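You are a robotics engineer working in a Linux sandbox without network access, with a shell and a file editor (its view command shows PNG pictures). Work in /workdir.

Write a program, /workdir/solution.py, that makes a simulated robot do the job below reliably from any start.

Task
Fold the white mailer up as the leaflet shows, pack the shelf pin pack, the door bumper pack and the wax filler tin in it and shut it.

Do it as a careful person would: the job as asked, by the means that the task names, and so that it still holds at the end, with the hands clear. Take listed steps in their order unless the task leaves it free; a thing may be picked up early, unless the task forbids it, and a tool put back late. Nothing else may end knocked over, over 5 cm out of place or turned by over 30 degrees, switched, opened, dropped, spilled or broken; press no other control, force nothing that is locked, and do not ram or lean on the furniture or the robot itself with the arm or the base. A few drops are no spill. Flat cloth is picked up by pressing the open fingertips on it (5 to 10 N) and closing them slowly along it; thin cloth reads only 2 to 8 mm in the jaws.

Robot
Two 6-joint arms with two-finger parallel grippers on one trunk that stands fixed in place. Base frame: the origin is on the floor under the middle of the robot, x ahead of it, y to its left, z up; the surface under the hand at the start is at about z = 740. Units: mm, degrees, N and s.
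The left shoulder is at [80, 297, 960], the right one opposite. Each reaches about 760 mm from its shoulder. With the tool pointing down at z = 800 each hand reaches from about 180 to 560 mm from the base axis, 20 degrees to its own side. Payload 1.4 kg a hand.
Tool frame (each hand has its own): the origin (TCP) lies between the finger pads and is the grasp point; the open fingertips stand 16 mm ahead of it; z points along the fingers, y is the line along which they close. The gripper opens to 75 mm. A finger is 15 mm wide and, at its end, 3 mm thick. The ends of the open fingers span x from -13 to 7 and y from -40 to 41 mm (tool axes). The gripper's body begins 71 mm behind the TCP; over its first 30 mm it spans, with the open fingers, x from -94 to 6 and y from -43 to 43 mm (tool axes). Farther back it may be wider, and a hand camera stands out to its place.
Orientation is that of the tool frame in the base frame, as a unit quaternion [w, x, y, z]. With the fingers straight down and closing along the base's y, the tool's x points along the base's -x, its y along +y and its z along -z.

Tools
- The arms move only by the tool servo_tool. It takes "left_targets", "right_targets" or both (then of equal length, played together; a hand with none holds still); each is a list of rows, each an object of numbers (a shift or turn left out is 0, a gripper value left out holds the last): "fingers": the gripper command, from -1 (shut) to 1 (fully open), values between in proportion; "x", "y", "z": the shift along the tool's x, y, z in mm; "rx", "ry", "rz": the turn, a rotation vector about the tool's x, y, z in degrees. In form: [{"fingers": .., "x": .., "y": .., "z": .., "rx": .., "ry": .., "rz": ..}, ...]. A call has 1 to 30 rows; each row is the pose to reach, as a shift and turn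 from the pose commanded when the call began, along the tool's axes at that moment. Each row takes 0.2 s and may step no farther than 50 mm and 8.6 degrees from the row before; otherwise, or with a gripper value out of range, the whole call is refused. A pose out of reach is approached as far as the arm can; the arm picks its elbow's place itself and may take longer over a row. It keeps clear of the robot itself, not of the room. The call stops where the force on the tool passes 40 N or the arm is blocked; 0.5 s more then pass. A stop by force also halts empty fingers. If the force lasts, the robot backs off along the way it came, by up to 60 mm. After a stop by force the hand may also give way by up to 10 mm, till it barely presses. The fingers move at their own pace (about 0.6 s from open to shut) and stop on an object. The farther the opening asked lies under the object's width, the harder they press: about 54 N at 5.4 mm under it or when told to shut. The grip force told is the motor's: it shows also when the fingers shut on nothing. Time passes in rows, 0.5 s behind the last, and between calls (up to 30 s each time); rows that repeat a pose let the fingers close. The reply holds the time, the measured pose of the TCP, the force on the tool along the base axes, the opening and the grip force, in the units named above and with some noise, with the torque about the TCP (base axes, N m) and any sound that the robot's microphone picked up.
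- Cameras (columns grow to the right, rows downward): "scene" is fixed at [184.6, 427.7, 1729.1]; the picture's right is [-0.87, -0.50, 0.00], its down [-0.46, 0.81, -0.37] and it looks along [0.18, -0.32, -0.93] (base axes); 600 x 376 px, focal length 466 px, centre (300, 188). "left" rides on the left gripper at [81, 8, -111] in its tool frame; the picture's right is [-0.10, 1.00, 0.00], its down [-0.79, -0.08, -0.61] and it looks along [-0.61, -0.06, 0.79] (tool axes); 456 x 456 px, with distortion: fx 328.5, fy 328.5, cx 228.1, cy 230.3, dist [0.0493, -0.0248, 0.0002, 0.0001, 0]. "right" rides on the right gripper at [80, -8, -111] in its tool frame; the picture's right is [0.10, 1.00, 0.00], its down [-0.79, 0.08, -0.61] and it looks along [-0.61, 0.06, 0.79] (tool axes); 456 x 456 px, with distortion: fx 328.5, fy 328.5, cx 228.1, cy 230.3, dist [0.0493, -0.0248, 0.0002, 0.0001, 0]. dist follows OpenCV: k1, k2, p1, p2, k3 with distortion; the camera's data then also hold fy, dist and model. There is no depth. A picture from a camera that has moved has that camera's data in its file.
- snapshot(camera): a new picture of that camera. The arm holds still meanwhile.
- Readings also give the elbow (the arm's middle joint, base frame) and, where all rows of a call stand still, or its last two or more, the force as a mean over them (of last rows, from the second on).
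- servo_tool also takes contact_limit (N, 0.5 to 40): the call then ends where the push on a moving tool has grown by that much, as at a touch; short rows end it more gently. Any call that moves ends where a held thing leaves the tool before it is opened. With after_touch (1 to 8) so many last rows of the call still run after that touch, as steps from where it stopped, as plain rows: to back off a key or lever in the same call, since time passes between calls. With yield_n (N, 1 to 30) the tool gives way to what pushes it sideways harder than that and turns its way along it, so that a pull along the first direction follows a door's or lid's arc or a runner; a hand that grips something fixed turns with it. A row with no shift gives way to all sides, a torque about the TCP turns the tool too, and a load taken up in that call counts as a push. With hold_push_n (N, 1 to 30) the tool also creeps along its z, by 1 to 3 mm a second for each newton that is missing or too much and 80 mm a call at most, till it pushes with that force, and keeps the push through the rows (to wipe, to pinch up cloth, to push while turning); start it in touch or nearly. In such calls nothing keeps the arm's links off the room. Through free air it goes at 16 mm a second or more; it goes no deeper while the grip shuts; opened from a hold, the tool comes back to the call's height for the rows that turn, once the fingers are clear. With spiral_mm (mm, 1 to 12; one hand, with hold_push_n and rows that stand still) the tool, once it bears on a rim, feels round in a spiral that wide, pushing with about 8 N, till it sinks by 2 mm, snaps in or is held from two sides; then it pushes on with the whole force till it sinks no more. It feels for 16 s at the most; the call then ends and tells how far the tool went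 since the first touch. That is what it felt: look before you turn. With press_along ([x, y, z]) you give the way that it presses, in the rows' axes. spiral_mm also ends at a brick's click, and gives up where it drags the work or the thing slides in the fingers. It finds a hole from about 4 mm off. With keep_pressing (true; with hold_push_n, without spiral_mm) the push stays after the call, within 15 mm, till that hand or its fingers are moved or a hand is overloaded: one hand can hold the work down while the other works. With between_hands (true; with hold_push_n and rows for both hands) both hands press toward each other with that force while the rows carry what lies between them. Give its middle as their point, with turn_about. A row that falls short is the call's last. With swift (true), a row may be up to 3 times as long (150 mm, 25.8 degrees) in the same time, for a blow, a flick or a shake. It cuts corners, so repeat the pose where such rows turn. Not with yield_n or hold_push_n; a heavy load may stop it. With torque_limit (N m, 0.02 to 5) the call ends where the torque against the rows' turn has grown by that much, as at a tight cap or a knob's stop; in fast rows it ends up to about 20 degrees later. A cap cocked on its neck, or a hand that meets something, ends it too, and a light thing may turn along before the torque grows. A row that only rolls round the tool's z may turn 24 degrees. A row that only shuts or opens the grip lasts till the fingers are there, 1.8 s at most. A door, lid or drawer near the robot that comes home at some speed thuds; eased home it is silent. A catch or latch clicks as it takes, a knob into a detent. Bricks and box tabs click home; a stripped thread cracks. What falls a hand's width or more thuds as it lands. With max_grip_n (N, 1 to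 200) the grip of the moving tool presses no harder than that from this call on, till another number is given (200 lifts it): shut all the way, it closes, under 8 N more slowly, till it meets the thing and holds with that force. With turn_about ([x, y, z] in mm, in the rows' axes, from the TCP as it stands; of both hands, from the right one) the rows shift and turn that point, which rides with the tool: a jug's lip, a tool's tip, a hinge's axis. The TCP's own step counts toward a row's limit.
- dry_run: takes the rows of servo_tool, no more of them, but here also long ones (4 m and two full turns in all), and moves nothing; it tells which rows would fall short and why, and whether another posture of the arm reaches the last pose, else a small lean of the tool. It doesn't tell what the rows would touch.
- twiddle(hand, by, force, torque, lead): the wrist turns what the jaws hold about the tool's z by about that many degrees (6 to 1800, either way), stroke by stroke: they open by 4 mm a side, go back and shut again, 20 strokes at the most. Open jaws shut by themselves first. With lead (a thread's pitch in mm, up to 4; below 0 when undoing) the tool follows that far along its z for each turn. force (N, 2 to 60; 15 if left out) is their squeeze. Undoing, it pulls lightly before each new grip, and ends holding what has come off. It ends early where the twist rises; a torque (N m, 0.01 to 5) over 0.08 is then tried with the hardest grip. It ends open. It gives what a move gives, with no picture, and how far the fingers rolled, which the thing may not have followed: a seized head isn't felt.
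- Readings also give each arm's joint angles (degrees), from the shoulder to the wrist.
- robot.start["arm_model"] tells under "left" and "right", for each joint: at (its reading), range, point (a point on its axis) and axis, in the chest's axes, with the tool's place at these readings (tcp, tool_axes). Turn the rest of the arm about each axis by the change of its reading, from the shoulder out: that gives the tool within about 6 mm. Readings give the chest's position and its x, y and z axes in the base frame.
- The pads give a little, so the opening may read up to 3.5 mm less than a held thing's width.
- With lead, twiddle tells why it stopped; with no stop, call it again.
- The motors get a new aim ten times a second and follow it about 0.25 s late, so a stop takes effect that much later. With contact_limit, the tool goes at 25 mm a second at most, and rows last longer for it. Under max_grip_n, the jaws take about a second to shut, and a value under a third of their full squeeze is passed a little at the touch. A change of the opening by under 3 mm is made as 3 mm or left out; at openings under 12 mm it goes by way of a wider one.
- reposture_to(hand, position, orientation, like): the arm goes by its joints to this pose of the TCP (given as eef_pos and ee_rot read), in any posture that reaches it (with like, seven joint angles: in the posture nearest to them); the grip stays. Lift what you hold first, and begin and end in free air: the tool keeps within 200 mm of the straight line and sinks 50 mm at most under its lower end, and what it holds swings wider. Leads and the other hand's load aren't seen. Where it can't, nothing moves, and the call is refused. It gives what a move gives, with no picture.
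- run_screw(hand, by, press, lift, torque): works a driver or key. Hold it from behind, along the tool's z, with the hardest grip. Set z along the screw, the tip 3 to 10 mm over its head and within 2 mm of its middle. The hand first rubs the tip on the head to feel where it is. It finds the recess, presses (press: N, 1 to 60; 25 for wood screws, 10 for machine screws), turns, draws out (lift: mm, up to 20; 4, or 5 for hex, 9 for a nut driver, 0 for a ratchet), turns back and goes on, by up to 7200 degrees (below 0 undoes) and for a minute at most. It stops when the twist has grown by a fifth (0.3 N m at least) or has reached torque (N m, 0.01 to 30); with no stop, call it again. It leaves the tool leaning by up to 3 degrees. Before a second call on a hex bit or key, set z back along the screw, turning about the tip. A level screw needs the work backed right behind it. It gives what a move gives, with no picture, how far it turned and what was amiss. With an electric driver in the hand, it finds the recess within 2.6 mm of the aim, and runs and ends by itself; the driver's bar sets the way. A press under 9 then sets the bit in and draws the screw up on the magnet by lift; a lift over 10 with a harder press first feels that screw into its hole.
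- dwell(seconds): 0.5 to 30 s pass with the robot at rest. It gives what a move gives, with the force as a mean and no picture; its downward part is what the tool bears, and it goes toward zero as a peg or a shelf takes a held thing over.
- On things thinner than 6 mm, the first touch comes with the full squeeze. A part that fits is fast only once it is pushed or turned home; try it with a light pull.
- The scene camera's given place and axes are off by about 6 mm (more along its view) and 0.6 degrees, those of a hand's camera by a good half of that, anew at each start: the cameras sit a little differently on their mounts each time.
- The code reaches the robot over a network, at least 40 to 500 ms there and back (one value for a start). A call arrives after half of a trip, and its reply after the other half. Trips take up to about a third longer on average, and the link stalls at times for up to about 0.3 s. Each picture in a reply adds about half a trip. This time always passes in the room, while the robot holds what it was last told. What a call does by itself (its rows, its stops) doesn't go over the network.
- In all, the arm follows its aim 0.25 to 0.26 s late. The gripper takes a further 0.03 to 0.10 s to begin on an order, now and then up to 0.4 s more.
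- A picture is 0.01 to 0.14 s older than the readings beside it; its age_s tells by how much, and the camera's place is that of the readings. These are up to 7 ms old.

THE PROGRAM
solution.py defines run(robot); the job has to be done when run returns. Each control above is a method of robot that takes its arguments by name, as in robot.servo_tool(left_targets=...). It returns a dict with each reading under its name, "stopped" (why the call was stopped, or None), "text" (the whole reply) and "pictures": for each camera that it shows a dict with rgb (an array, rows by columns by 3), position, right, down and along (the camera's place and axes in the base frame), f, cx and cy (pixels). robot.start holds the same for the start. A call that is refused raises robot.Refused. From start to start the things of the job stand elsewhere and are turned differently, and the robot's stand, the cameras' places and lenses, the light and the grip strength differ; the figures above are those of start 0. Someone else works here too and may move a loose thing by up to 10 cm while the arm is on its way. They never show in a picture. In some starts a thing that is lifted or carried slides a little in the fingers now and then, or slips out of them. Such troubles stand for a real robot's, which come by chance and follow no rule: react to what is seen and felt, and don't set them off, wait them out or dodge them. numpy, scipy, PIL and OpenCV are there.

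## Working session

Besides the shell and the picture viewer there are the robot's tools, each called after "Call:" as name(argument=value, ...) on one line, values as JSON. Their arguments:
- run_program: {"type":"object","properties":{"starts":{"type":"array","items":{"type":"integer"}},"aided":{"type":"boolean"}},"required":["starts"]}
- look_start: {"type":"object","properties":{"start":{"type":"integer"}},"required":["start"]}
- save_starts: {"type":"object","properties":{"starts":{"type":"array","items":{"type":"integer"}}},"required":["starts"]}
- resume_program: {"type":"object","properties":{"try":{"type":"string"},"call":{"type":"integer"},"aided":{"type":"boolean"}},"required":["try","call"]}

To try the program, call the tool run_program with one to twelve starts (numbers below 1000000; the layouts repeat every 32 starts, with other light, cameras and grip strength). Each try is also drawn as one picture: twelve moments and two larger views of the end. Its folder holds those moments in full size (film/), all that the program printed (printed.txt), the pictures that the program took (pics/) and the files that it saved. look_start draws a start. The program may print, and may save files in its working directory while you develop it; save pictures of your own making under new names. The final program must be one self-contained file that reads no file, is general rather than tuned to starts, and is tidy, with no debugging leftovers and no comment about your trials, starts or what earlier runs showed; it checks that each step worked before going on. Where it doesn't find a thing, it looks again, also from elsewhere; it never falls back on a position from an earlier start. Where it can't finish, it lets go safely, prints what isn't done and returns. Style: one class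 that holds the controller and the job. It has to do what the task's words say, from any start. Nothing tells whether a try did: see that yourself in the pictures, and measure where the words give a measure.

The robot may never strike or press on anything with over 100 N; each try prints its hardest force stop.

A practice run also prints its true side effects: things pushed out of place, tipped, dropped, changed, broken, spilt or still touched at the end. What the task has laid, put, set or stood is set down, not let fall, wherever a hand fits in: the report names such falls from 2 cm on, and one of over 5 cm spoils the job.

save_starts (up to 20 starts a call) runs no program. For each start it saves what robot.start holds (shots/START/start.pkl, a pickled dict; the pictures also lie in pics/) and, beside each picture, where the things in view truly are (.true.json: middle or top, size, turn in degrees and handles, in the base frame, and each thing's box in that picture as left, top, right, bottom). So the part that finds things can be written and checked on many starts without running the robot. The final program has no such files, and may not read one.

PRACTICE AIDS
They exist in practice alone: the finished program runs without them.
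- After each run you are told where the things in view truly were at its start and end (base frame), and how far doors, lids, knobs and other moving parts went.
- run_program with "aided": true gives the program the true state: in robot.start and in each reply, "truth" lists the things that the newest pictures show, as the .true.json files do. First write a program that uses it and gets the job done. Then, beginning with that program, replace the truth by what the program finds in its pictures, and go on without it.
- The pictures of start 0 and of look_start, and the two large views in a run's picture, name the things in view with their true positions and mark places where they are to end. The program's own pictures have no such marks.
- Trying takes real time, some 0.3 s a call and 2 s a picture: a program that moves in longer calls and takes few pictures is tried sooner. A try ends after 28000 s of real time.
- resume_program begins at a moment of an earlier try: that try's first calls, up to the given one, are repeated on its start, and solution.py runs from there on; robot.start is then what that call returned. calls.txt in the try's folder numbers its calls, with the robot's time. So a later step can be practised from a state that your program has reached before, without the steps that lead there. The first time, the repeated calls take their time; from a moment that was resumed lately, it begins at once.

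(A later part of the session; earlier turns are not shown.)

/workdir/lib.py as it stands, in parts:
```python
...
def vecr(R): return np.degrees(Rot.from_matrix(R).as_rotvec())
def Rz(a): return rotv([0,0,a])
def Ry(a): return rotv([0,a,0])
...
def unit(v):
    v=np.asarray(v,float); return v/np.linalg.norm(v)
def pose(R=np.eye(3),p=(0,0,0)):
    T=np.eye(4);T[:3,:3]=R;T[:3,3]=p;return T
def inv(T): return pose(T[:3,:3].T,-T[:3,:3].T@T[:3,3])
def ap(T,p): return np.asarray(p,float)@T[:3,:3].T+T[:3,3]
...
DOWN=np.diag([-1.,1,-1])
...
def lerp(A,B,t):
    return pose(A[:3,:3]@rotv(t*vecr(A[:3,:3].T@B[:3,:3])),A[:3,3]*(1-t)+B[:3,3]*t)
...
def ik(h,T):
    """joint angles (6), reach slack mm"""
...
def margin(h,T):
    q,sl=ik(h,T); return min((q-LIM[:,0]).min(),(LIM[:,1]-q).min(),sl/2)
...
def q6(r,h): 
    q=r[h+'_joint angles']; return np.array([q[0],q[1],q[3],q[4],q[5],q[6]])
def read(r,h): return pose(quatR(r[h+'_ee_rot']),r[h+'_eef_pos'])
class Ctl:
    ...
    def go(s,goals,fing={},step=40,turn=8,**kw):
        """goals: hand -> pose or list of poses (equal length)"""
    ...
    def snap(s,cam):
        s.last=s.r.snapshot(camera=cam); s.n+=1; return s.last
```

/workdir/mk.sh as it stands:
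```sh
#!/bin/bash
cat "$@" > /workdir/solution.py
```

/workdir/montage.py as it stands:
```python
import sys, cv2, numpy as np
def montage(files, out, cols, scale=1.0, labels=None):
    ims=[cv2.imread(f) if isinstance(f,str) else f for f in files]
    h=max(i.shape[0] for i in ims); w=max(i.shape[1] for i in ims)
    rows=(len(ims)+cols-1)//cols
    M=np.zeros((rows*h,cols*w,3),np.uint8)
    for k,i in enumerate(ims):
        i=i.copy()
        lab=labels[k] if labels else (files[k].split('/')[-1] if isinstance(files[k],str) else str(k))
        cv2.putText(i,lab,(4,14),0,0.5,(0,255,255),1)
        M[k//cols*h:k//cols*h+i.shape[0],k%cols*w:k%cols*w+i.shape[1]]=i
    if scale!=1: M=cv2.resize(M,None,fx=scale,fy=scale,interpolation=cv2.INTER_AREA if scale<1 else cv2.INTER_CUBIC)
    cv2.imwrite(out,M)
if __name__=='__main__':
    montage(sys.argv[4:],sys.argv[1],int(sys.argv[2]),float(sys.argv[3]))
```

View /workdir/v/a.png

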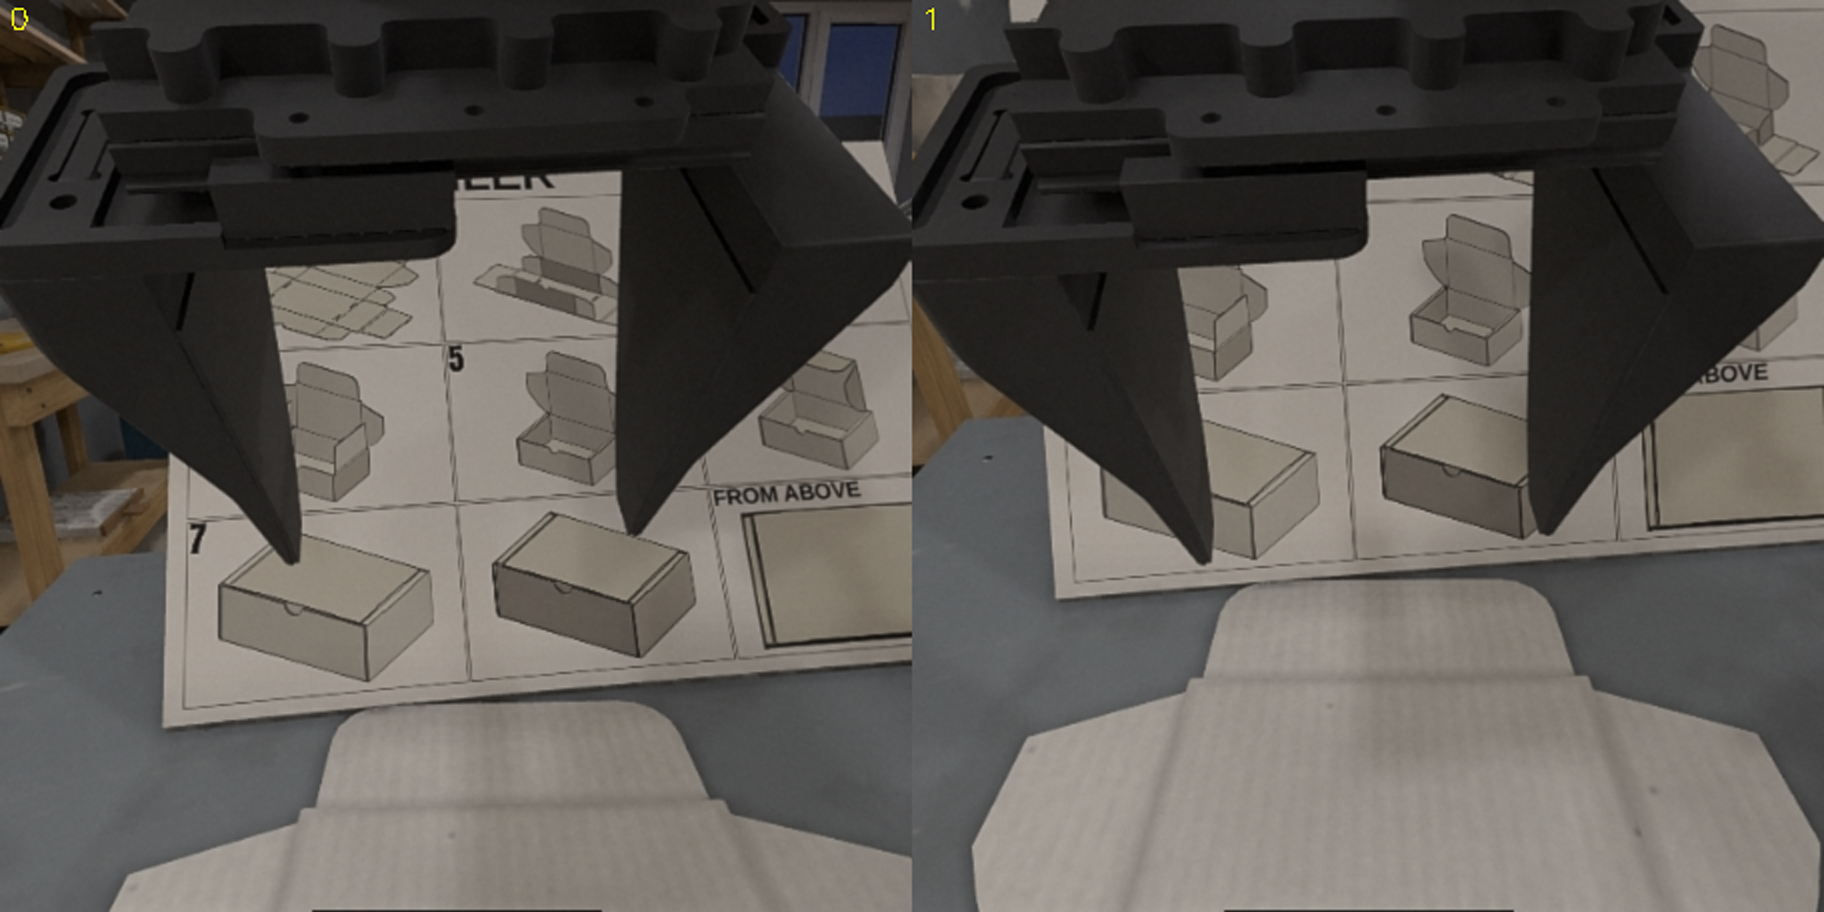

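```bash
cd /workdir; cat >> lib.py <<'E'
LOG=open('log.txt','w')
def print(*a):
    LOG.write(' '.join(map(str,a))+'\n'); LOG.flush()
def angles(r):
    o={}
    for t in r.get('truth',[]):
        n=t['name']
        if 'now' in t: o[''.join(w[0] for w in n.split()[2:])]=t['now']
        if n=='white mailer': o['B']=(t['centre'],t['yaw'],t['tilt'])
    return o
E
cat > ex/e2.py <<'E'
def run(robot):
    c=Ctl(robot); D=[]
    rng=np.random.default_rng(0)
    def rec(tag,h,pic=None):
        if pic: c.snap(pic)
        D.append(dict(tag=tag,h=h,cmd={k:v.copy() for k,v in c.cmd.items()},r={k:v for k,v in c.last.items() if k!='text'}))
    def campose(h,at,dist,tilt,az,roll=0):
        # camera looks at 'at'
        R=Rz(az)@Ry(-tilt)@Rz(roll)@DOWN
        al=R@unit([-0.61,0,0.79]); cp=np.array(at)-al*dist
        return pose(R,cp-R@[81,0,-111])
    c.go({'right':pose(DOWN,[280,-330,950])})
    k=0
    while k<22:
        T=campose('left',[rng.uniform(400,620),rng.uniform(0,260),740],rng.uniform(230,400),rng.uniform(-30,25),rng.uniform(-50,10),rng.uniform(-60,60))
        if margin('left',T)<5 or T[2,3]<790 or T[0,3]>600 or T[2,3]-T[2,2]*111-81*abs(T[2,0])<800: continue
        if min(margin('left',lerp(c.cmd['left'],T,t)) for t in np.linspace(0,1,8))<2: continue
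        c.go({'left':T},{'left':[1,-1][k%2]}); rec('move','left'); rec('pic','left','left'); k+=1
    # small steps
    T=pose(Rz(-20)@Ry(-10)@DOWN,[420,150,800]); c.go({'left':T}); rec('s','left')
    for ax in range(3):
        for d in [2,4,6,8,12,16,20,18,16,14,12,8,4,0]:
            p=np.zeros(3);p[ax]=d
            c.go({'left':pose(p=p)@T}); rec('s','left')
    for i in range(4):
        c.last=robot.dwell(seconds=1); rec('dw','left')
    # gripper pictures
    c.go({'right':pose(Rz(40)@Ry(-15)@DOWN,[330,-70,880])},{'right':1})
    for f in [-1,1]:
        for roll in [-90,-45,0,45,90]:
            c.go({'left':pose(Rz(-25+roll)@DOWN,[420,60,790])},{'left':f}); c.go({'left':c.cmd['left']})
            rec('g','left','right'); rec('g2','left','left')
    pickle.dump(D,open('d.pkl','wb'))
E
./mk.sh lib.py ex/e2.py; python3 -c "
from lib import *
for roll in [-90,-45,0,45,90]: print(ik('left',pose(Rz(-25+roll)@DOWN,[420,60,790])))
print(ik('right',pose(Rz(40)@Ry(-15)@DOWN,[330,-70,880])))
"; cat log.txt
```

```text
(array([ 39.3,  47.3,  82.1,  50.7,  90. , -75.7]), np.float64(88.95518303448216))
(array([ 36.9,  53.4,  70.5,  56.1,  90. , -33.1]), np.float64(61.9210062031691))
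(array([32.9, 55.3, 67. , 57.7, 90. ,  7.9]), np.float64(54.64780673297423))
(array([29.3, 51.4, 74.4, 54.2, 90. , 49.3]), np.float64(70.57134150696669))
(array([27.9, 44.6, 87.1, 48.4, 90. , 92.9]), np.float64(101.99836374956999))
(array([ 40.4,  17.4, 106.9,  40.7,  90.1,   0.4]), np.float64(161.34421957786196))
```

```bash
cd /workdir; sed -i 's/\[330,-70,880\]/[310,-100,850]/' ex/e2.py; ./mk.sh lib.py ex/e2.py; python3 -m py_compile solution.py
```

```text
(no output)
```

Call:
run_program(starts=[18], aided=true)

```text
start 18: the program ran to its end; ended at 178 s after 133 calls; force stops 0; side effects: none; picture: runs/004_start18/film.png
truly, at the start (base frame, mm): white mailer middle [444.0, 116.0, 741.0], turned -90.0 degrees; shelf pin pack middle [561.0, -162.0, 749.0], turned 156.0 degrees; white mailer inside top [448.0, 116.0, 743.0], turned -90.0 degrees; door bumper pack middle [611.0, -77.0, 748.0], turned -87.0 degrees; wax filler tin middle [370.0, -177.0, 749.0], turned -148.0 degrees; white mailer front wall middle [351.0, 116.0, 741.0], turned to 0.0 degrees (shut 90.0, open 0.0); white mailer left front ear middle [352.0, 234.0, 741.0], turned to -0.0 degrees (shut 90.0, open 0.0); white mailer right front ear middle [351.0, -1.0, 741.0], turned to -0.0 degrees (shut 90.0, open 0.0); white mailer right inner wall middle [443.0, -81.0, 741.0], turned to 0.0 degrees (shut 90.0, open 0.0); white mailer right wall top middle [443.0, -46.0, 741.0], turned to 0.0 degrees (shut 90.0, open 0.0); white mailer right outer wall middle [444.0, -10.0, 741.0], turned to 0.0 degrees (shut 90.0, open 0.0); white mailer left outer wall middle [445.0, 242.0, 741.0], turned to 0.0 degrees (shut 90.0, open 0.0); white mailer left wall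 top middle [445.0, 278.0, 741.0], turned to 0.0 degrees (shut 90.0, open 0.0); black liner middle [500.0, -235.0, 747.0], turned 0.0 degrees; white mailer left inner wall middle [446.0, 313.0, 741.0], turned to 0.0 degrees (shut 90.0, open 0.0); white mailer back wall middle [539.0, 115.0, 741.0], turned to -0.0 degrees (shut 90.0, open 0.0)
truly, at the end (base frame, mm): white mailer middle [444.0, 116.0, 741.0], turned -90.0 degrees; shelf pin pack middle [561.0, -162.0, 749.0], turned 156.0 degrees; white mailer inside top [448.0, 116.0, 743.0], turned -90.0 degrees; door bumper pack middle [611.0, -77.0, 748.0], turned -87.0 degrees; wax filler tin middle [370.0, -177.0, 749.0], turned -148.0 degrees; white mailer right outer wall middle [444.0, -10.0, 741.0], turned to 0.0 degrees (shut 90.0, open 0.0); white mailer front wall middle [351.0, 116.0, 741.0], turned to 0.0 degrees (shut 90.0, open 0.0); white mailer right front ear middle [351.0, -1.0, 741.0], turned to -0.0 degrees (shut 90.0, open 0.0); white mailer right wall top middle [443.0, -46.0, 741.0], turned to 0.0 degrees (shut 90.0, open 0.0); white mailer back wall middle [539.0, 115.0, 741.0], turned to -0.0 degrees (shut 90.0, open 0.0); white mailer right back ear middle [536.0, -2.0, 741.0], turned to 0.0 degrees (shut 90.0, open 0.0); white mailer right inner wall middle [443.0, -81.0, 741.0], turned to 0.0 degrees (shut 90.0, open 0.0); white mailer left outer wall middle [445.0, 242.0, 741.0], turned to 0.0 degrees (shut 90.0, open 0.0); white mailer left front ear middle [352.0, 234.0, 741.0], turned to -0.0 degrees (shut 90.0, open 0.0); white mailer left back ear middle [538.0, 233.0, 741.0], turned to 0.0 degrees (shut 90.0, open 0.0); white mailer left wall top middle [445.0, 278.0, 741.0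], turned to 0.0 degrees (shut 90.0, open 0.0)
truly, parts that move: white mailer front wall turns from 90 (shut) to 0 (open) degrees: 0 at the start, 0 to 0 on the way, 0 at the end; white mailer left front ear turns from 90 (shut) to 0 (open) degrees: -0 at the start, -0 to -0 on the way, -0 at the end; white mailer right front ear turns from 90 (shut) to 0 (open) degrees: -0 at the start, -0 to -0 on the way, -0 at the end; white mailer right inner wall turns from 90 (shut) to 0 (open) degrees: 0 at the start, 0 to 0 on the way, 0 at the end; white mailer right wall top turns from 90 (shut) to 0 (open) degrees: 0 at the start, 0 to 0 on the way, 0 at the end; white mailer right outer wall turns from 90 (shut) to 0 (open) degrees: 0 at the start, 0 to 0 on the way, 0 at the end; white mailer left outer wall turns from 90 (shut) to 0 (open) degrees: 0 at the start, 0 to 0 on the way, 0 at the end; white mailer left wall top turns from 90 (shut) to 0 (open) degrees: 0 at the start, 0 to 0 on the way, 0 at the end
```

```bash
cd /workdir; cat runs/004_start18/log.txt; python3 -c "
from montage import *
import pickle
D=pickle.load(open('runs/004_start18/d.pkl','rb'))
ims=[d['r']['pictures']['right']['rgb'][...,::-1] for d in D if d['tag']=='g']
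montage(ims,'v/a.png',5,0.85)
ims=[d['r']['pictures']['left']['rgb'][...,::-1] for d in D if d['tag']=='pic']
montage(ims[:18],'v/b.png',6,0.6)
"
python3 -c "
from lib import *
import builtins; print=builtins.print
D=pickle.load(open('runs/004_start18/d.pkl','rb'))
prev=None
np.set_printoptions(precision=2)
for d in D:
  if d['tag'] in('move','s','dw'):
    qc=ik('left',d['cmd']['left'])[0]; q=ik('left',read(d['r'],'left'))[0]
    if prev is not None: print(d['tag'],np.sign(qc-prev).astype(int),q-qc,read(d['r'],'left')[:3,3]-d['cmd']['left'][:3,3],d['r']['left_force'])
    prev=qc
" | sed -n '1,10p;22,37p;50,70p'
```

```text
move [ 1 -1  1  1  1  1] [-0.13  0.14  0.11 -0.55 -0.29 -0.39] [ 0.9  -0.68 -0.8 ] [1.0, -0.3, -0.6]
move [-1  1 -1  1 -1 -1] [ 0.11 -0.84  0.91 -0.48  0.26  0.43] [-1.2   0.    2.56] [-5.0, 2.4, -0.1]
move [ 1 -1  1 -1 -1  1] [-0.38  0.84 -0.81  0.75  0.19 -0.67] [ 1.52  3.23 -2.32] [2.4, -1.5, -0.5]
move [ 1  1 -1  1  1 -1] [-0.26 -0.47  0.72 -0.62 -0.43  0.29] [-0.81  0.92 -0.05] [-0.8, 0.2, 0.0]
move [ 1  1 -1  1  1  1] [-0.4  -1.32  1.43 -0.67  0.42 -0.56] [0.76 4.94 3.65] [-4.8, 3.4, 0.6]
move [-1 -1 -1  1 -1  1] [ 0.3   0.81  0.76 -0.43  0.28 -0.32] [-3.6  -0.24 -8.52] [-0.9, 0.3, -2.4]
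move [-1 -1  1 -1 -1 -1] [ 0.33  0.45 -0.25  0.21  0.69  0.38] [-0.24  0.18 -1.25] [2.8, 0.4, 0.0]
move [ 1  1 -1  1  1  1] [-0.03 -1.12  1.08 -0.56 -0.38 -0.22] [-1.21 -0.64  4.73] [-5.7, 1.9, -0.3]
move [-1 -1  1  1 -1 -1] [ 0.59  0.1  -0.59  0.03  0.65  0.64] [2.91 0.01 2.44] [1.6, -0.5, 0.0]
move [ 1  1 -1  1  1  1] [-0.2  -0.75  0.39 -0.16  0.11 -0.36] [0.57 2.08 4.01] [-6.0, 1.5, -0.6]
s [-1  1 -1 -1 -1  1] [ 0.06 -1.02  1.    0.3   0.27 -0.55] [-4.3  2.6  2.8] [-2.2, 0.2, 0.2]
s [-1  1 -1  1 -1 -1] [ 0.14 -0.85  0.76  0.    0.24 -0.47] [-2.4  1.1  2.6] [-2.4, 1.4, 0.6]
s [-1  1 -1  1 -1 -1] [ 0.17 -0.84  0.61 -0.2   0.22 -0.33] [-0.8  0.   3.2] [-1.9, 0.6, 0.7]
s [-1  1 -1  1 -1 -1] [ 0.09 -1.01  0.76 -0.33  0.12 -0.28] [-0.7  0.2  3.7] [-2.7, 0.7, -0.6]
s [-1  1 -1  1 -1 -1] [ 0.2  -0.94  0.78 -0.42  0.14 -0.18] [-0.9 -0.5  3.2] [-3.2, 0.8, 0.6]
s [-1  1 -1  1 -1 -1] [ 0.15 -0.88  0.49 -0.16  0.27  0.1 ] [-0.1 -0.3  4. ] [-2.8, 0.2, -0.4]
s [-1  1 -1  1 -1 -1] [ 0.1  -0.76  0.23  0.09  0.25  0.19] [ 0.2 -0.2  4.2] [-3.9, 1.8, -0.4]
s [-1  1 -1  1 -1 -1] [ 0.15 -0.68  0.31 -0.18  0.29  0.34] [ 0.5 -0.7  3.4] [-4.3, 0.8, 0.8]
s [ 1 -1  1 -1  1  1] [ 0.08 -0.28 -0.44  0.17  0.28  0.27] [ 2.7 -1.   3.6] [-0.6, -0.3, 0.8]
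s [ 1 -1  1 -1  1  1] [-0.01  0.05 -0.73  0.35  0.22  0.19] [ 3.  -0.6  2.5] [0.9, -0.1, 0.5]
s [ 1 -1  1 -1  1  1] [ 0.04  0.37 -0.55  0.45  0.32  0.13] [ 0.7  0.3 -0.4] [0.2, 0.1, 0.6]
s [ 1 -1  1 -1  1  1] [-0.11  0.71 -0.58  0.49  0.22 -0.11] [ 0.2  1.5 -2.5] [2.7, -1.0, -0.7]
s [ 1 -1  1 -1  1  1] [-0.22  1.08 -0.39  0.51  0.19 -0.21] [-1.7  3.1 -5.6] [3.6, -1.0, -0.8]
s [ 1 -1  1 -1  1  1] [-0.3   1.07 -0.45  0.35  0.22 -0.41] [-0.4  3.4 -5.3] [3.5, 0.6, -0.9]
s [ 1 -1  1 -1  1  1] [-0.37  1.09 -0.61  0.62  0.18 -0.48] [-0.3  3.8 -4.7] [3.3, 0.2, -1.0]
s [-1 -1  1 -1 -1 -1] [-0.12  0.89 -0.45  0.55  0.24 -0.23] [-1.1  2.3 -4. ] [-0.1, -0.4, 0.3]
s [ 1  1 -1  1  1  1] [-0.38 -0.39  0.53 -0.4  -0.13 -0.6 ] [0.4 2.7 0.5] [-2.5, 1.0, 0.1]
s [ 0 -1 -1  1  0  0] [-0.31 -0.13  0.46 -0.35 -0.05 -0.53] [-0.2  2.6 -0.9] [-1.7, 1.1, -0.7]
s [ 0 -1 -1  1  0  0] [-0.31  0.12  0.49 -0.29 -0.12 -0.42] [-1.3  2.8 -2.6] [-1.0, 1.1, -0.9]
s [ 0 -1 -1  1  0  0] [-0.29  0.3   0.44 -0.18 -0.05 -0.4 ] [-1.9  3.1 -3.6] [-1.1, 0.3, -0.7]
s [ 0 -1 -1  1  0  0] [-0.36  0.48  0.45 -0.03 -0.13 -0.44] [-2.9  3.8 -4.8] [-0.5, -0.1, -2.0]
s [ 0 -1 -1  1  0  0] [-0.39  0.87  0.59 -0.3  -0.07 -0.47] [-3.4  4.4 -7.8] [-2.7, 1.2, 0.3]
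s [ 0 -1 -1  1  0  0] [-0.28  0.92  0.44 -0.2  -0.07 -0.48] [-3.2  3.6 -7.6] [0.5, -0.4, -0.8]
s [ 0 -1 -1  1  0  0] [-0.26  0.89  0.53 -0.27 -0.06 -0.46] [-3.4  3.5 -7.8] [-1.5, 0.7, -1.4]
s [ 0  1  1 -1  0  0] [-0.28  0.62  0.45 -0.03 -0.03 -0.37] [-3.2  3.6 -5.7] [-0.4, 0.3, -0.6]
s [ 0  1  1 -1  0  0] [-0.28  0.42  0.28  0.35 -0.03 -0.37] [-3.2  3.6 -3.7] [1.4, -0.5, -0.6]
s [ 0  1  1 -1  0  0] [-0.32  0.28  0.01  0.39 -0.08 -0.42] [-1.4  3.  -1.8] [0.8, -0.9, -0.2]
s [ 0  1  1 -1  0  0] [-0.34  0.1  -0.22  0.44 -0.12 -0.44] [0.2 2.4 0.2] [1.8, -0.7, -0.1]
s [ 0  1  1 -1  0  0] [-0.3  -0.34 -0.02  0.24 -0.02 -0.41] [0.9 2.1 2.3] [0.8, -0.3, 0.5]
s [ 0  1  1 -1  0  0] [-0.23 -0.67 -0.18  0.35 -0.06 -0.48] [2.  1.1 5. ] [-0.4, 0.3, 0.6]
s [ 0  1  1 -1  0  0] [-0.2  -0.96  0.05  0.19 -0.   -0.45] [2. 1. 6.] [0.2, -0.5, 0.4]
dw [0 0 0 0 0 0] [-0.2  -0.88 -0.06  0.33 -0.03 -0.45] [1.9 1.  5.9] [0.5, -0.9, 1.9]
dw [0 0 0 0 0 0] [-0.2  -0.88 -0.02  0.3  -0.03 -0.45] [1.8 1.  5.8] [-0.2, 0.0, 0.6]
dw [0 0 0 0 0 0] [-0.19 -0.91  0.04  0.26 -0.03 -0.44] [1.6 1.  5.7] [0.7, -0.2, 1.7]
dw [0 0 0 0 0 0] [-0.18 -0.9   0.09  0.21 -0.02 -0.43] [1.5 1.  5.5] [0.4, 0.8, 0.1]
```

View /workdir/v/a.png

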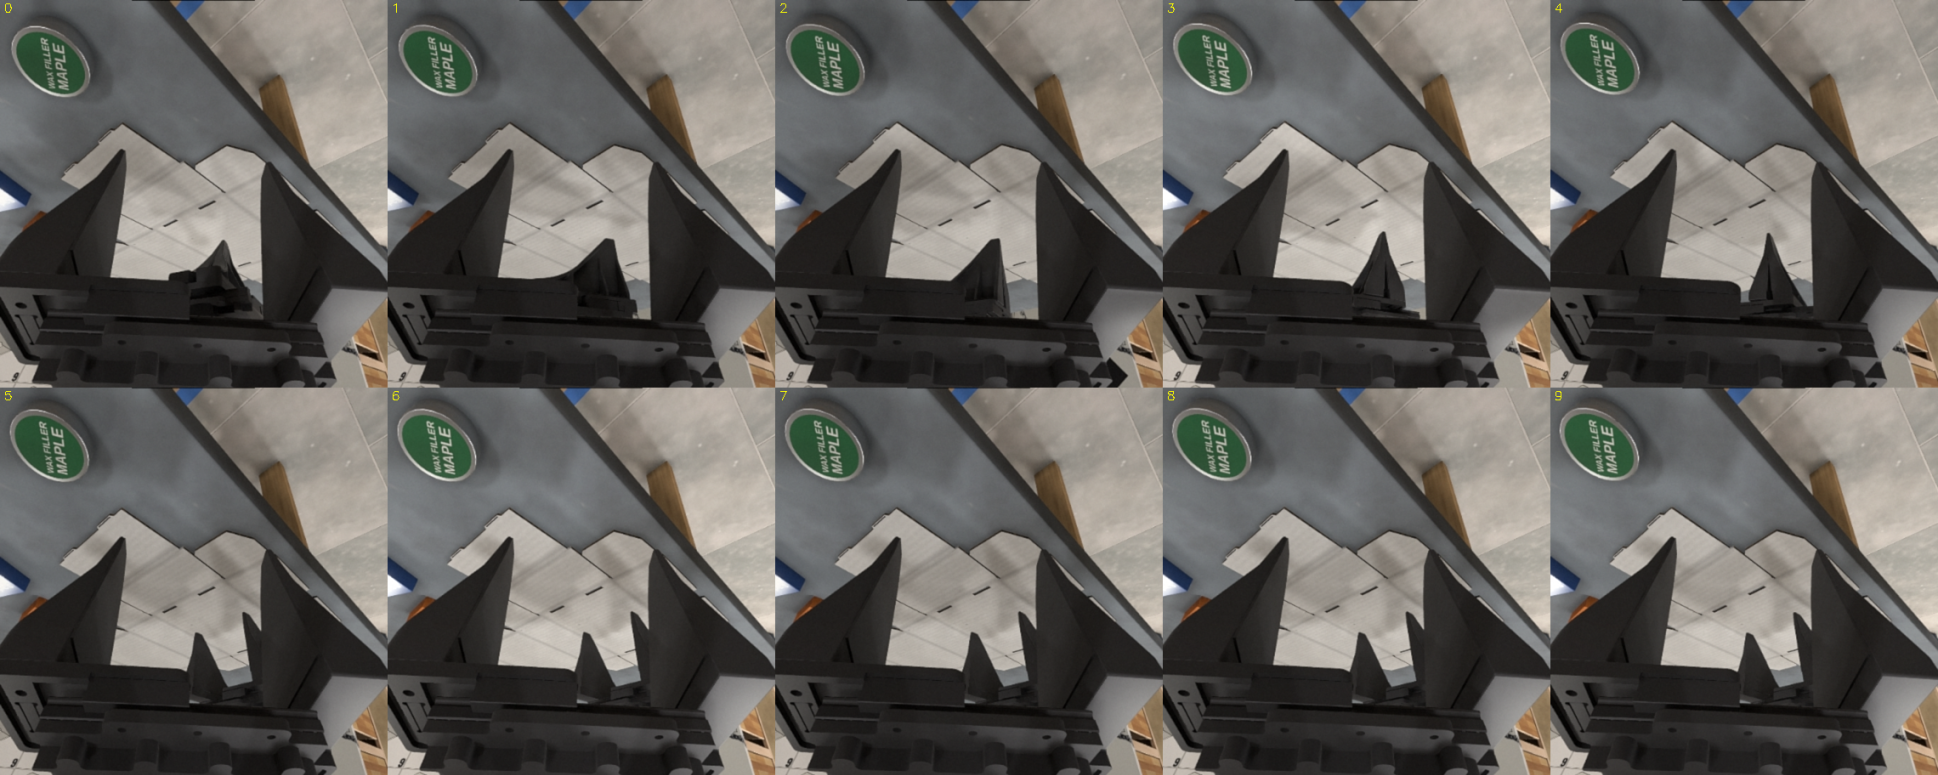

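View /workdir/v/b.png

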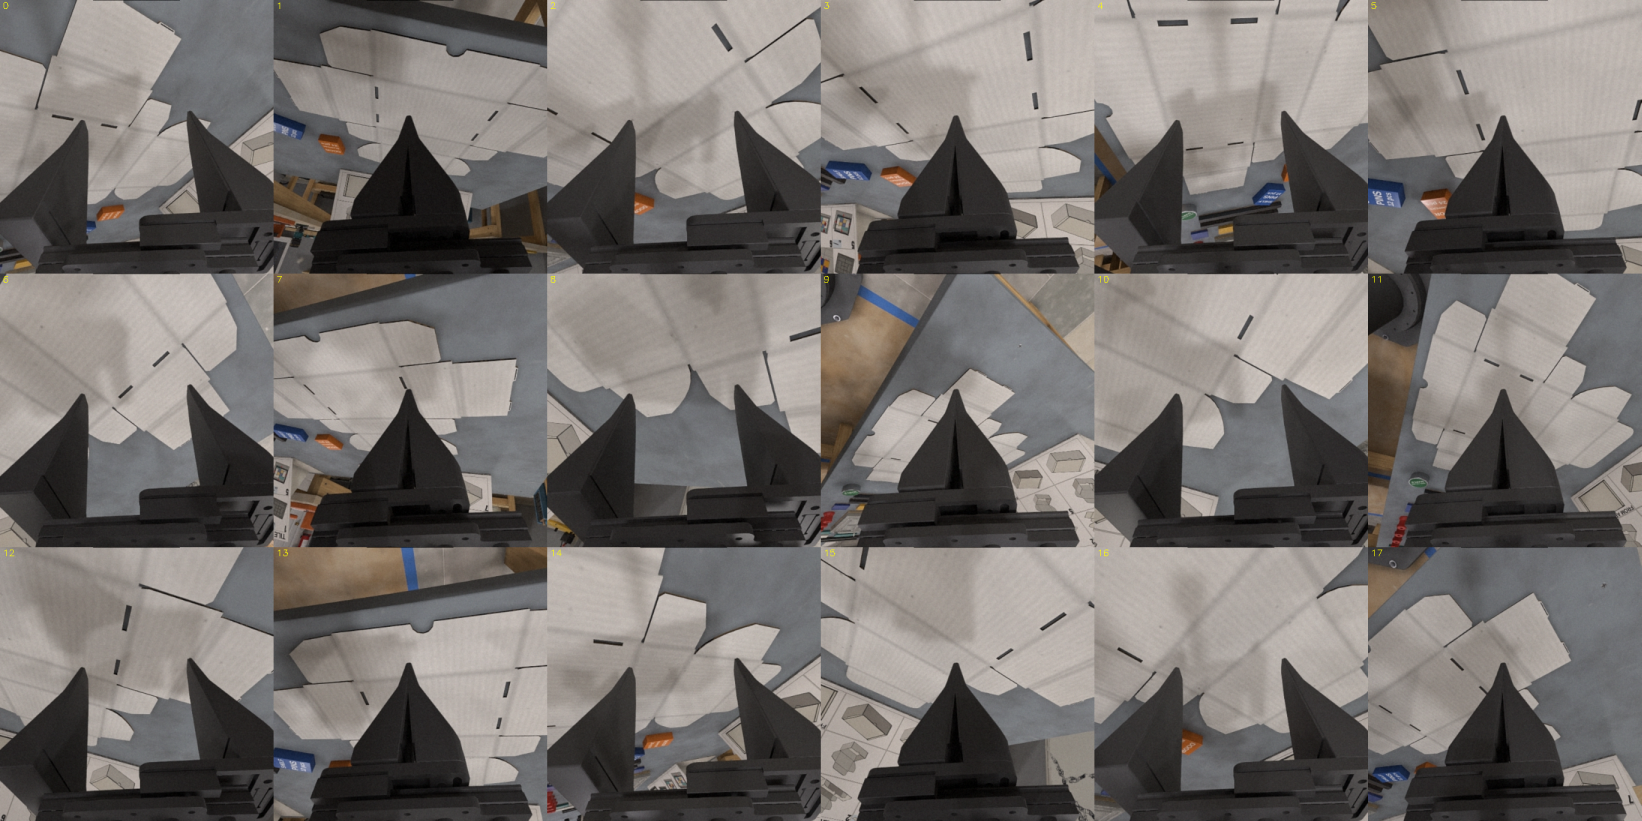

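```bash
cd /workdir; python3 -c "
from lib import *
import builtins; print=builtins.print
D=pickle.load(open('runs/004_start18/d.pkl','rb'))
for d in D:
  if d['tag']=='g':
    r=d['r']; T=read(r,'left')
    print(r['time_s'],T[:3,3],vecr(T[:3,:3]@d['cmd']['left'][:3,:3].T),q6(r,'left'),read(r,'right')[:3,3])
ks=set()
for d in D:
  for k,v in d['r'].items():
    if k not in ks: ks.add(k); print(k, str(v)[:80] if k not in('truth','pictures') else '')
p=D[1]['r']['pictures']['left']; print({k:v for k,v in p.items() if k!='rgb'})
" | tail -42 | cut -c1-330; tail -32 runs/004_start18/calls.txt | tr '\n' ';'
```

```text
102 147.6 s servo_tool;103 148.8 s servo_tool;104 149.2 s snapshot;105 149.9 s snapshot;106 152.2 s servo_tool;107 153.3 s servo_tool;108 153.7 s snapshot;109 154.4 s snapshot;110 156.7 s servo_tool;111 157.8 s servo_tool;112 158.3 s snapshot;113 158.9 s snapshot;114 160.9 s servo_tool;115 162.0 s servo_tool;116 162.4 s snapshot;117 163.1 s snapshot;118 164.4 s servo_tool;119 165.6 s servo_tool;120 166.1 s snapshot;121 166.6 s snapshot;122 168.0 s servo_tool;123 169.2 s servo_tool;124 169.6 s snapshot;125 170.2 s snapshot;126 171.5 s servo_tool;127 172.6 s servo_tool;128 173.1 s snapshot;129 173.8 s snapshot;130 175.1 s servo_tool;131 176.3 s servo_tool;132 176.7 s snapshot;133 177.3 s snapshot;Traceback (most recent call last):
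  File "<string>", line 7, in <module>
    r=d['r']; T=read(r,'left')
                ~~~~^^^^^^^^^^
  File "/workdir/lib.py", line 50, in read
    def read(r,h): return pose(quatR(r[h+'_ee_rot']),r[h+'_eef_pos'])
                                     ~^^^^^^^^^^^^^
KeyError: 'left_ee_rot'
```

```bash
cd /workdir; python3 - <<'E'
import re
s=open('lib.py').read()
s=s.replace("s.last=s.r.snapshot(camera=cam); s.n+=1; return s.last","r=s.r.snapshot(camera=cam); s.n+=1; return r")
s=s.replace("LOG=open('log.txt','w')\ndef print(*a):\n    LOG.write(' '.join(map(str,a))+'\\n'); LOG.flush()\n","")
open('lib.py','w').write(s)
open('log.py','w').write("LOG=open('log.txt','w')\ndef print(*a):\n    LOG.write(' '.join(map(str,a))+'\\n'); LOG.flush()\n")
E
python3 -c "
from lib import *
D=pickle.load(open('runs/004_start18/d.pkl','rb'))
for d in D:
  if d['tag']=='g2':
    p=d['r']['pictures']['left']; print(p['position'],p['along'],ap(d['cmd']['left'],[81,8,-111]))
ks=set()
for d in D:
  for k,v in d['r'].items():
    if k not in ks and not k.startswith('right'): ks.add(k); print(k, str(v)[:80] if k not in('truth','pictures') else '')
p=D[1]['r']['pictures']['left']; print({k:v for k,v in p.items() if k!='rgb'})
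" | cut -c1-330
```

```text
[459.9 132.3 904. ] [-0.3 -0.5 -0.8] [461.5 130.  901. ]
[399.9 138.1 904.2] [ 0.1 -0.6 -0.8] [399.8 138.9 901. ]
[349.7 102.3 904.2] [ 0.5 -0.3 -0.8] [350.  101.5 901. ]
[340.7  40.6 896.9] [ 0.6  0.2 -0.8] [341.1  39.8 901. ]
[377.2  -9.1 896.2] [ 0.3  0.5 -0.8] [378.5 -10.  901. ]
[407.  -17.4 895.1] [ 0.1  0.6 -0.8] [461.5 130.  901. ]
[406.3 -16.4 894.9] [ 0.1  0.6 -0.8] [399.8 138.9 901. ]
[406.4 -16.1 895.1] [ 0.1  0.6 -0.8] [350.  101.5 901. ]
[407.5 -15.2 895.2] [ 0.1  0.6 -0.8] [341.1  39.8 901. ]
[408.7 -13.9 895.7] [ 0.1  0.6 -0.8] [378.5 -10.  901. ]
stopped None
time_s 4.6
left_eef_pos [428.6, 292.4, 857.7]
left_ee_rot [0.166, 0.493, 0.848, 0.098]
left_force [0.8, -0.6, 1.6]
left_torque [0.0, 0.03, 0.03]
left_finger_gap 75.1
left_grip_force 0.0
left_joint angles [8.0, 14.0, 0.0, 120.2, 23.7, 93.1, -52.9]
left_elbow [143.0, 288.0, 1216.0]
left joints allow a turn about the tool's z of [60.0, -180.0]
chest position [0.1, -0.1, 960.1]
chest axes [[1.0, 0.0, 0.0], [0.0, 1.0, 0.0], [0.0, 0.0, 1.0]]
truth 
pictures 
taken 
left_mean force [-0.06, 0.27, 0.75]
{'position': array([356.1, 366.7, 948.2]), 'right': array([0.8, 0.4, 0.3]), 'down': array([ 0.1, -0.7,  0.7]), 'along': array([ 0.5, -0.6, -0.6]), 'f': 328.5, 'cx': 228.1, 'cy': 230.3, 'fy': 328.5, 'dist': array([ 0., -0.,  0.,  0.,  0.]), 'model': 'radial', 'age_s': 0.025}
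```

```bash
cd /workdir; cat > vis0.py <<'E'
from lib import *
def campose(p): return pose(np.c_[p['right'],p['down'],p['along']],p['position'])
def ortho(T):
    U,_,V=np.linalg.svd(T[:3,:3]); return pose(U@V,T[:3,3])
def project(p,C,P):
    """C: pose of model in camera frame"""
    Q=ap(C,P); z=np.maximum(Q[...,2],1e-3); x=Q[...,0]/z; y=Q[...,1]/z
    if 'dist' in p:
        k1,k2,p1,p2,k3=p['dist']; r2=np.minimum(x*x+y*y,2.0); g=1+k1*r2+k2*r2*r2+k3*r2**3
        x,y=x*g+2*p1*x*y+p2*(r2+2*x*x),y*g+p1*(r2+2*y*y)+2*p2*x*y
    return np.stack([p['f']*x+p['cx'],p.get('fy',p['f'])*y+p['cy']],-1)
def rect(p,C,xr,yr,res,z=0):
    X,Y=np.meshgrid(np.arange(xr[0],xr[1],1/res),np.arange(yr[1],yr[0],-1/res))
    uv=project(p,C,np.stack([X,Y,X*0+z],-1)).astype(np.float32)
    return cv2.remap(p['rgb'],uv[...,0],uv[...,1],cv2.INTER_CUBIC)
E
python3 -c "
from vis0 import *
from montage import *
D=pickle.load(open('runs/004_start18/d.pkl','rb'))
P=[d['r']['pictures']['left'] for d in D if d['tag']=='pic']
B=pose(Rz(-90.3),[444.4,116,743])
ims=[]
for k in [0,6,11,13,8,14]:
    p=P[k]; C=inv(ortho(campose(p)))@B
    im=rect(p,C,(-250,250),(-140,320),1.3)[...,::-1].copy()
    for x in range(-250,250,50): cv2.line(im,(int((x+250)*1.3),0),(int((x+250)*1.3),999),(0,200,0),1)
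    for y in range(-100,320,50): cv2.line(im,(0,int((320-y)*1.3)),(999,int((320-y)*1.3)),(0,200,0),1)
    ims.append(im)
montage(ims,'v/a.png',3)
"
```

```text
(no output)
```

View /workdir/v/a.png

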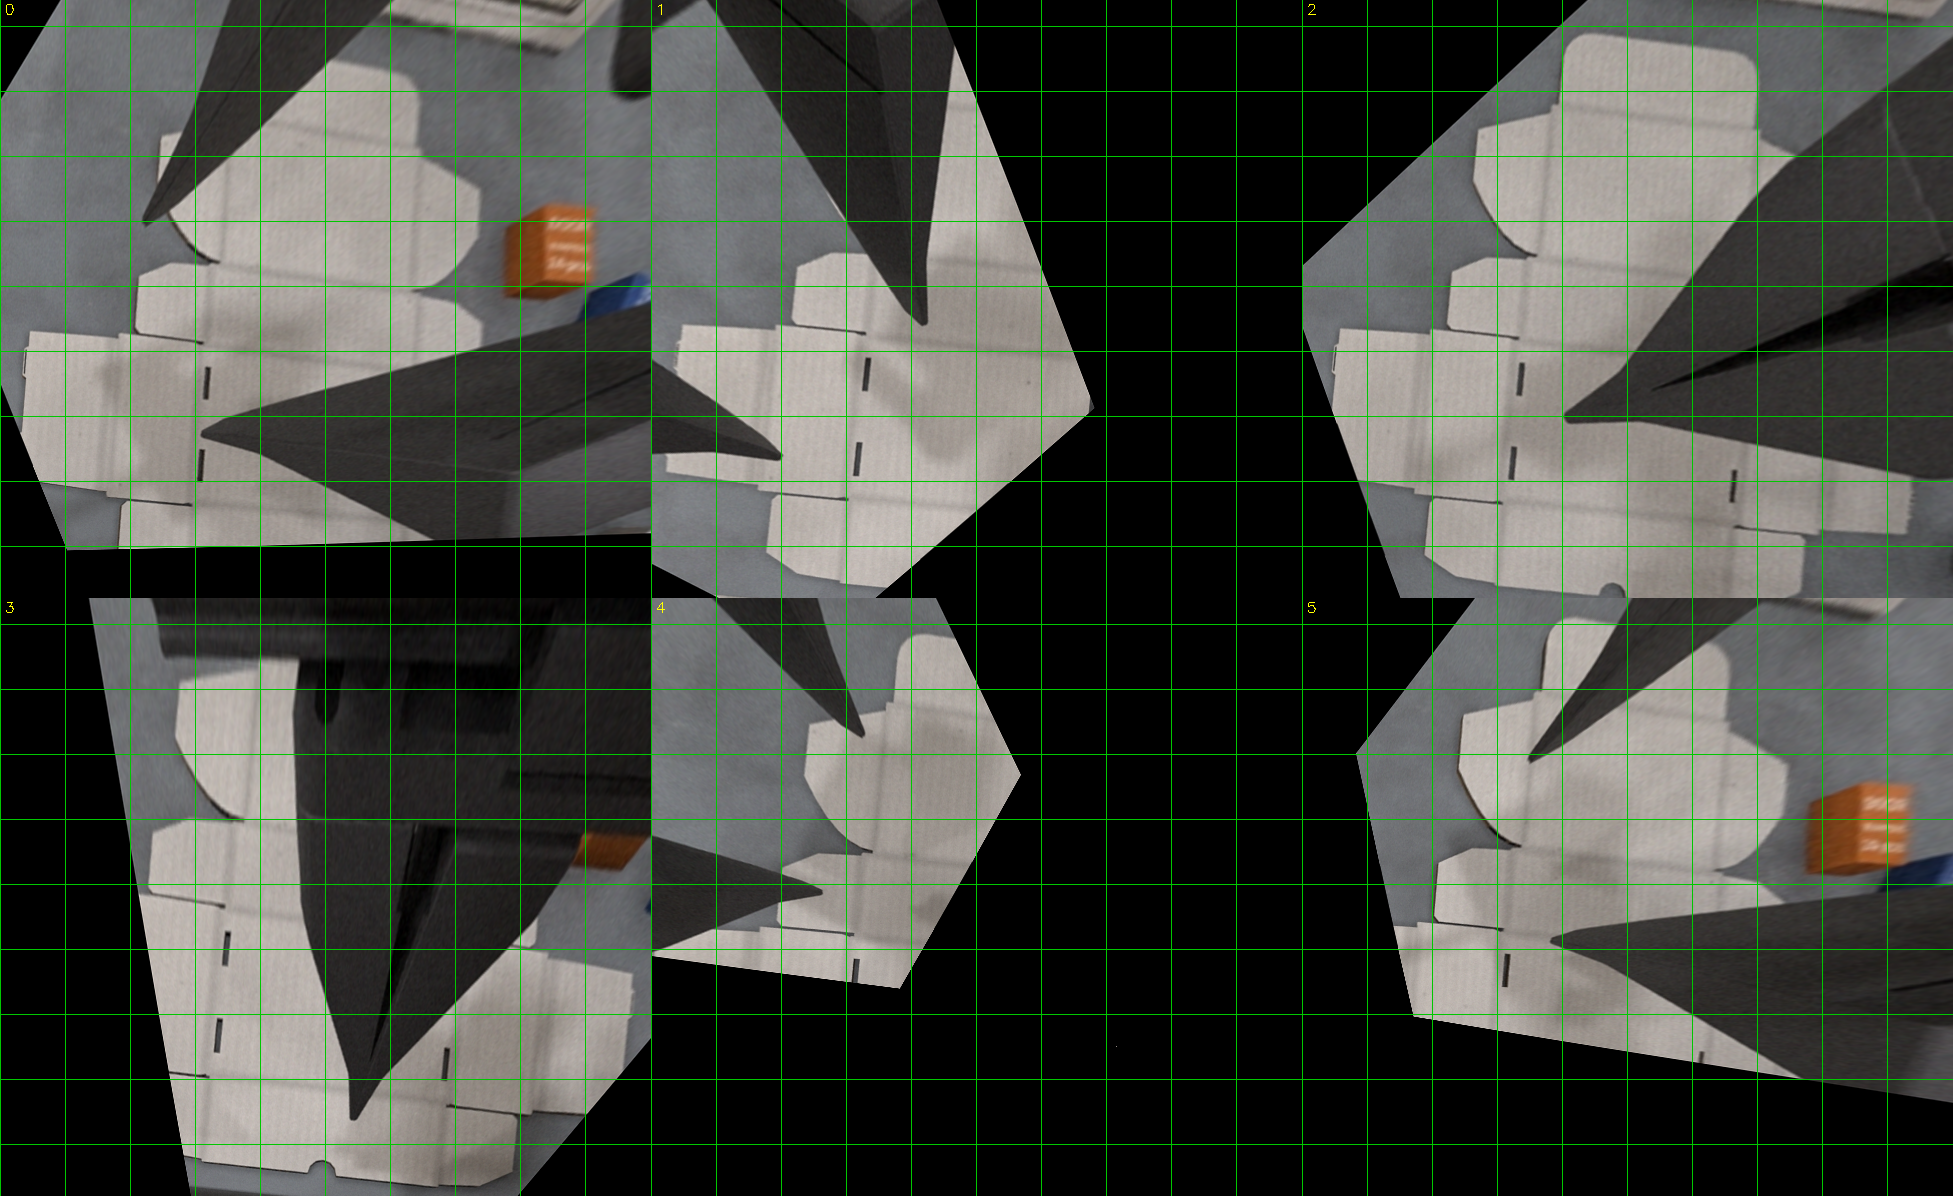

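```bash
cd /workdir; cat >> vis0.py <<'E'
from scipy.ndimage import map_coordinates
def sample_edges(polys,step=4.0):
    P=[];N=[]
    for poly in polys:
        poly=np.array(poly,float)
        for a,b in zip(poly[:-1],poly[1:]):
            L=np.linalg.norm(b-a)
            if L<5: continue
            n=max(1,int(L/step)); t=(b-a)/L
            for s in (np.arange(n)+.5)/n:
                for m in (1,-1):
                    q=a+(b-a)*s; P.append([m*q[0],q[1],0]); N.append([m*t[1],-t[0],0])
    return np.array(P),np.array(N)
def exp6(x): return pose(Rot.from_rotvec(x[3:]).as_matrix(),x[:3])
def edge_find(g,uv,n2,rng):
    s=np.arange(-rng-2,rng+2.01,0.5)
    S=uv[:,None]+n2[:,None]*s[None,:,None]
    t2=np.c_[-n2[:,1],n2[:,0]]
    v=sum(map_coordinates(g,[S[...,1]+k*t2[:,None,1],S[...,0]+k*t2[:,None,0]],order=1,mode='nearest') for k in(-1,0,1))/3
    d=(v[:,:-4]-v[:,4:]); ss=s[2:-2]
    dd=d*(1-0.4*(ss/(rng+1))**2)
    k=np.clip(dd.argmax(1),1,len(ss)-2); i=np.arange(len(k))
    a,b,c=d[i,k-1],d[i,k],d[i,k+1]
    off=ss[k]+0.5*np.clip(0.5*(a-c)/np.minimum(a-2*b+c,-1e-6),-1,1)
    return off,b,v[i,np.maximum(k-1,0)]
def fit_pose(p,C,P,N,ranges=(25,18,12,8,5,3,2,2)):
    g=p['rgb'].astype(np.float32).mean(2); g=cv2.GaussianBlur(g,(0,0),0.6)
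    white=np.percentile(g,85)
    dark=cv2.dilate(cv2.morphologyEx((g<0.42*white).astype(np.uint8),cv2.MORPH_OPEN,np.ones((11,11))),np.ones((9,9)))
    dark[215:,:]|=cv2.dilate(dark,np.ones((7,7)))[215:]
    for rng in ranges:
        uv=project(p,C,P); n2=project(p,C,P+np.cross([0,0,1],N)*0.5)-uv; n2=np.c_[n2[:,1],-n2[:,0]]; n2/=np.linalg.norm(n2,axis=1)[:,None]
        n2*=np.sign(((project(p,C,P+N*.5)-uv)*n2).sum(1))[:,None]
        ok=(uv>4).all(1)&(uv<np.array(g.shape[::-1])-5).all(1)&(ap(C,P)[:,2]>20)
        off,st,inn=edge_find(g,uv,n2,rng)
        hit=np.clip((uv+n2*off[:,None]).astype(int),0,455)
        ok&=(st>0.08*white)&(inn>0.65*white)&(dark[hit[:,1],hit[:,0]]==0)
        J=np.stack([((project(p,C@exp6(np.eye(6)[k]*e),P)-uv)*n2).sum(1)/e for k,e in enumerate([.01]*3+[1e-4]*3)],1)[ok]
        r=off[ok]; x=np.zeros(6)
        for it in range(8):
            w=1/(1+((r-J@x)/(0.25*rng))**2)
            x=np.linalg.solve(J.T@(J*w[:,None])+np.diag([1e-2]*3+[1e3]*3)*rng/5,J.T@(w*r))
        C=C@exp6(x)
    return C,ok,off,uv,dark
E
cat > t1.py <<'E'
from vis0 import *
from montage import *
D=pickle.load(open('runs/004_start18/d.pkl','rb'))
PP=[d['r']['pictures']['left'] for d in D if d['tag']=='pic']
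B=pose(Rz(-90.3),[444.4,116,743])
out=[[(10,-126),(90,-126)],[(90,-123),(122,-123),(145,-110),(145,-68)],[(145,-61.5),(158,-61.5)],[(165,-57),(229,-57),(229,-46)],[(229,-19),(229,19)],[(229,46),(229,57),(165,57)],[(158,61.5),(145,61.5)],[(145,68),(145,110),(122,123),(100,123)],
 [(110,140),(125,160),(137,185),(137,222),(84,240)],[(77,247),(75,282)],[(55,302),(0,302)],[(84,20),(84,45)],[(88,45),(88,20)],[(84,-45),(84,-20)],[(88,-20),(88,-45)]]
P,N=sample_edges(out)
acc=[];Cs=[]
for k,p in enumerate(PP):
    C0=inv(ortho(campose(p)))@B@pose(Rz(-6),[5,-5,0])
    C,ok,off,uv,dark=fit_pose(p,C0,P,N); Cs.append(C)
    E=B@inv(C)@inv(ortho(campose(p)))
    print(k,ok.sum(),np.median(abs(off[ok])).round(2),vecr(E[:3,:3]),ap(E,p['position'])-p['position'])
    im=rect(p,C,(-240,240),(-135,315),4).astype(np.float32).mean(2)
    m=rect(dict(p,rgb=(1-dark)*255),C,(-240,240),(-135,315),4)
    im=im/np.percentile(p['rgb'].mean(2),85); im[m<250]=np.nan
    X,Y=np.meshgrid(np.arange(-240,240,.25),np.arange(315,-135,-.25)); im[ap(C,np.stack([X,Y,X*0],-1))[...,2]>420]=np.nan
    im=im.astype(np.float16)
    acc+= [im[:,960:],im[:,960:0:-1]]
M=np.nanmedian(np.array(acc).astype(np.float32),0)
np.save('v/mos.npy',M)
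im=cv2.cvtColor(np.clip(np.nan_to_num(M)*220,0,255).astype(np.uint8),cv2.COLOR_GRAY2BGR)
for x in range(0,240,10):
    for y in range(-130,315,10): cv2.circle(im,(x*4,(315-y)*4),1 if x%50 or y%50 else 3,(0,0,255),-1)
montage([im[:900],im[900:]],'v/a.png',2,1,['y 315..90','y 90..-135'])
E
python3 t1.py 2>/dev/null
```

```text
0 165 0.31 [-3.2 -0.9  5. ] [ -9.4  -5.4 -11.7]
1 268 0.24 [-3.4  0.3  4.5] [ 1.8 -4.3 -4.2]
2 101 0.32 [-1.8 -0.1  5.5] [-9.  -5.2 -6. ]
3 143 0.42 [-2.2  0.8  4.9] [-3.  -6.4 -3.3]
4 129 0.22 [-2.9 -0.1  5.8] [-18.6   4.7 -12.1]
5 97 0.3 [-0.5  0.3  5.5] [ 1.3 -6.7 -5.4]
6 116 0.38 [-0.1 -3.4  4.6] [ -7.2  -3.4 -11.2]
7 229 0.32 [-2.2  0.2  5. ] [ -4.2 -10.7  -3.7]
8 69 0.38 [-2.6  0.6  5.3] [10.5 -1.   7.5]
9 259 0.35 [-2.3 -0.7  5. ] [-9.6 -3.7 -6.7]
10 93 0.41 [ 0.8 -2.6  4.9] [-5.3 -9.3 -9.9]
11 281 0.38 [-0.8 -0.3  5.7] [-10.3  -2.8  -4.7]
12 122 0.37 [-2.5 -0.7  4.8] [ 2.7 -6.8 -5.4]
13 158 0.3 [-2.   0.1  5.3] [-2.4 -4.3 -5. ]
14 139 0.4 [-2.5  0.1  5. ] [-13.9  -2.8  -5.8]
15 131 0.34 [-3.4 -0.1  4.8] [ 6.8 -2.1 -0. ]
16 97 0.6 [-2.2  0.5  5.3] [-6.8  1.8 -6. ]
17 191 0.42 [-1.  -0.9  5.8] [-9.8 -8.4 -5.3]
18 230 0.45 [-1.4 -0.4  5.5] [-6.8 -5.3 -8.8]
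19 129 0.48 [-2.5  0.2  5.3] [-11.3  -1.8  -9.9]
20 164 0.33 [-3.2 -0.1  5.1] [ -2.9  -2.7 -12.9]
21 156 0.2 [-1.1 -0.4  5.8] [-13.3  -5.1  -7.6]
```

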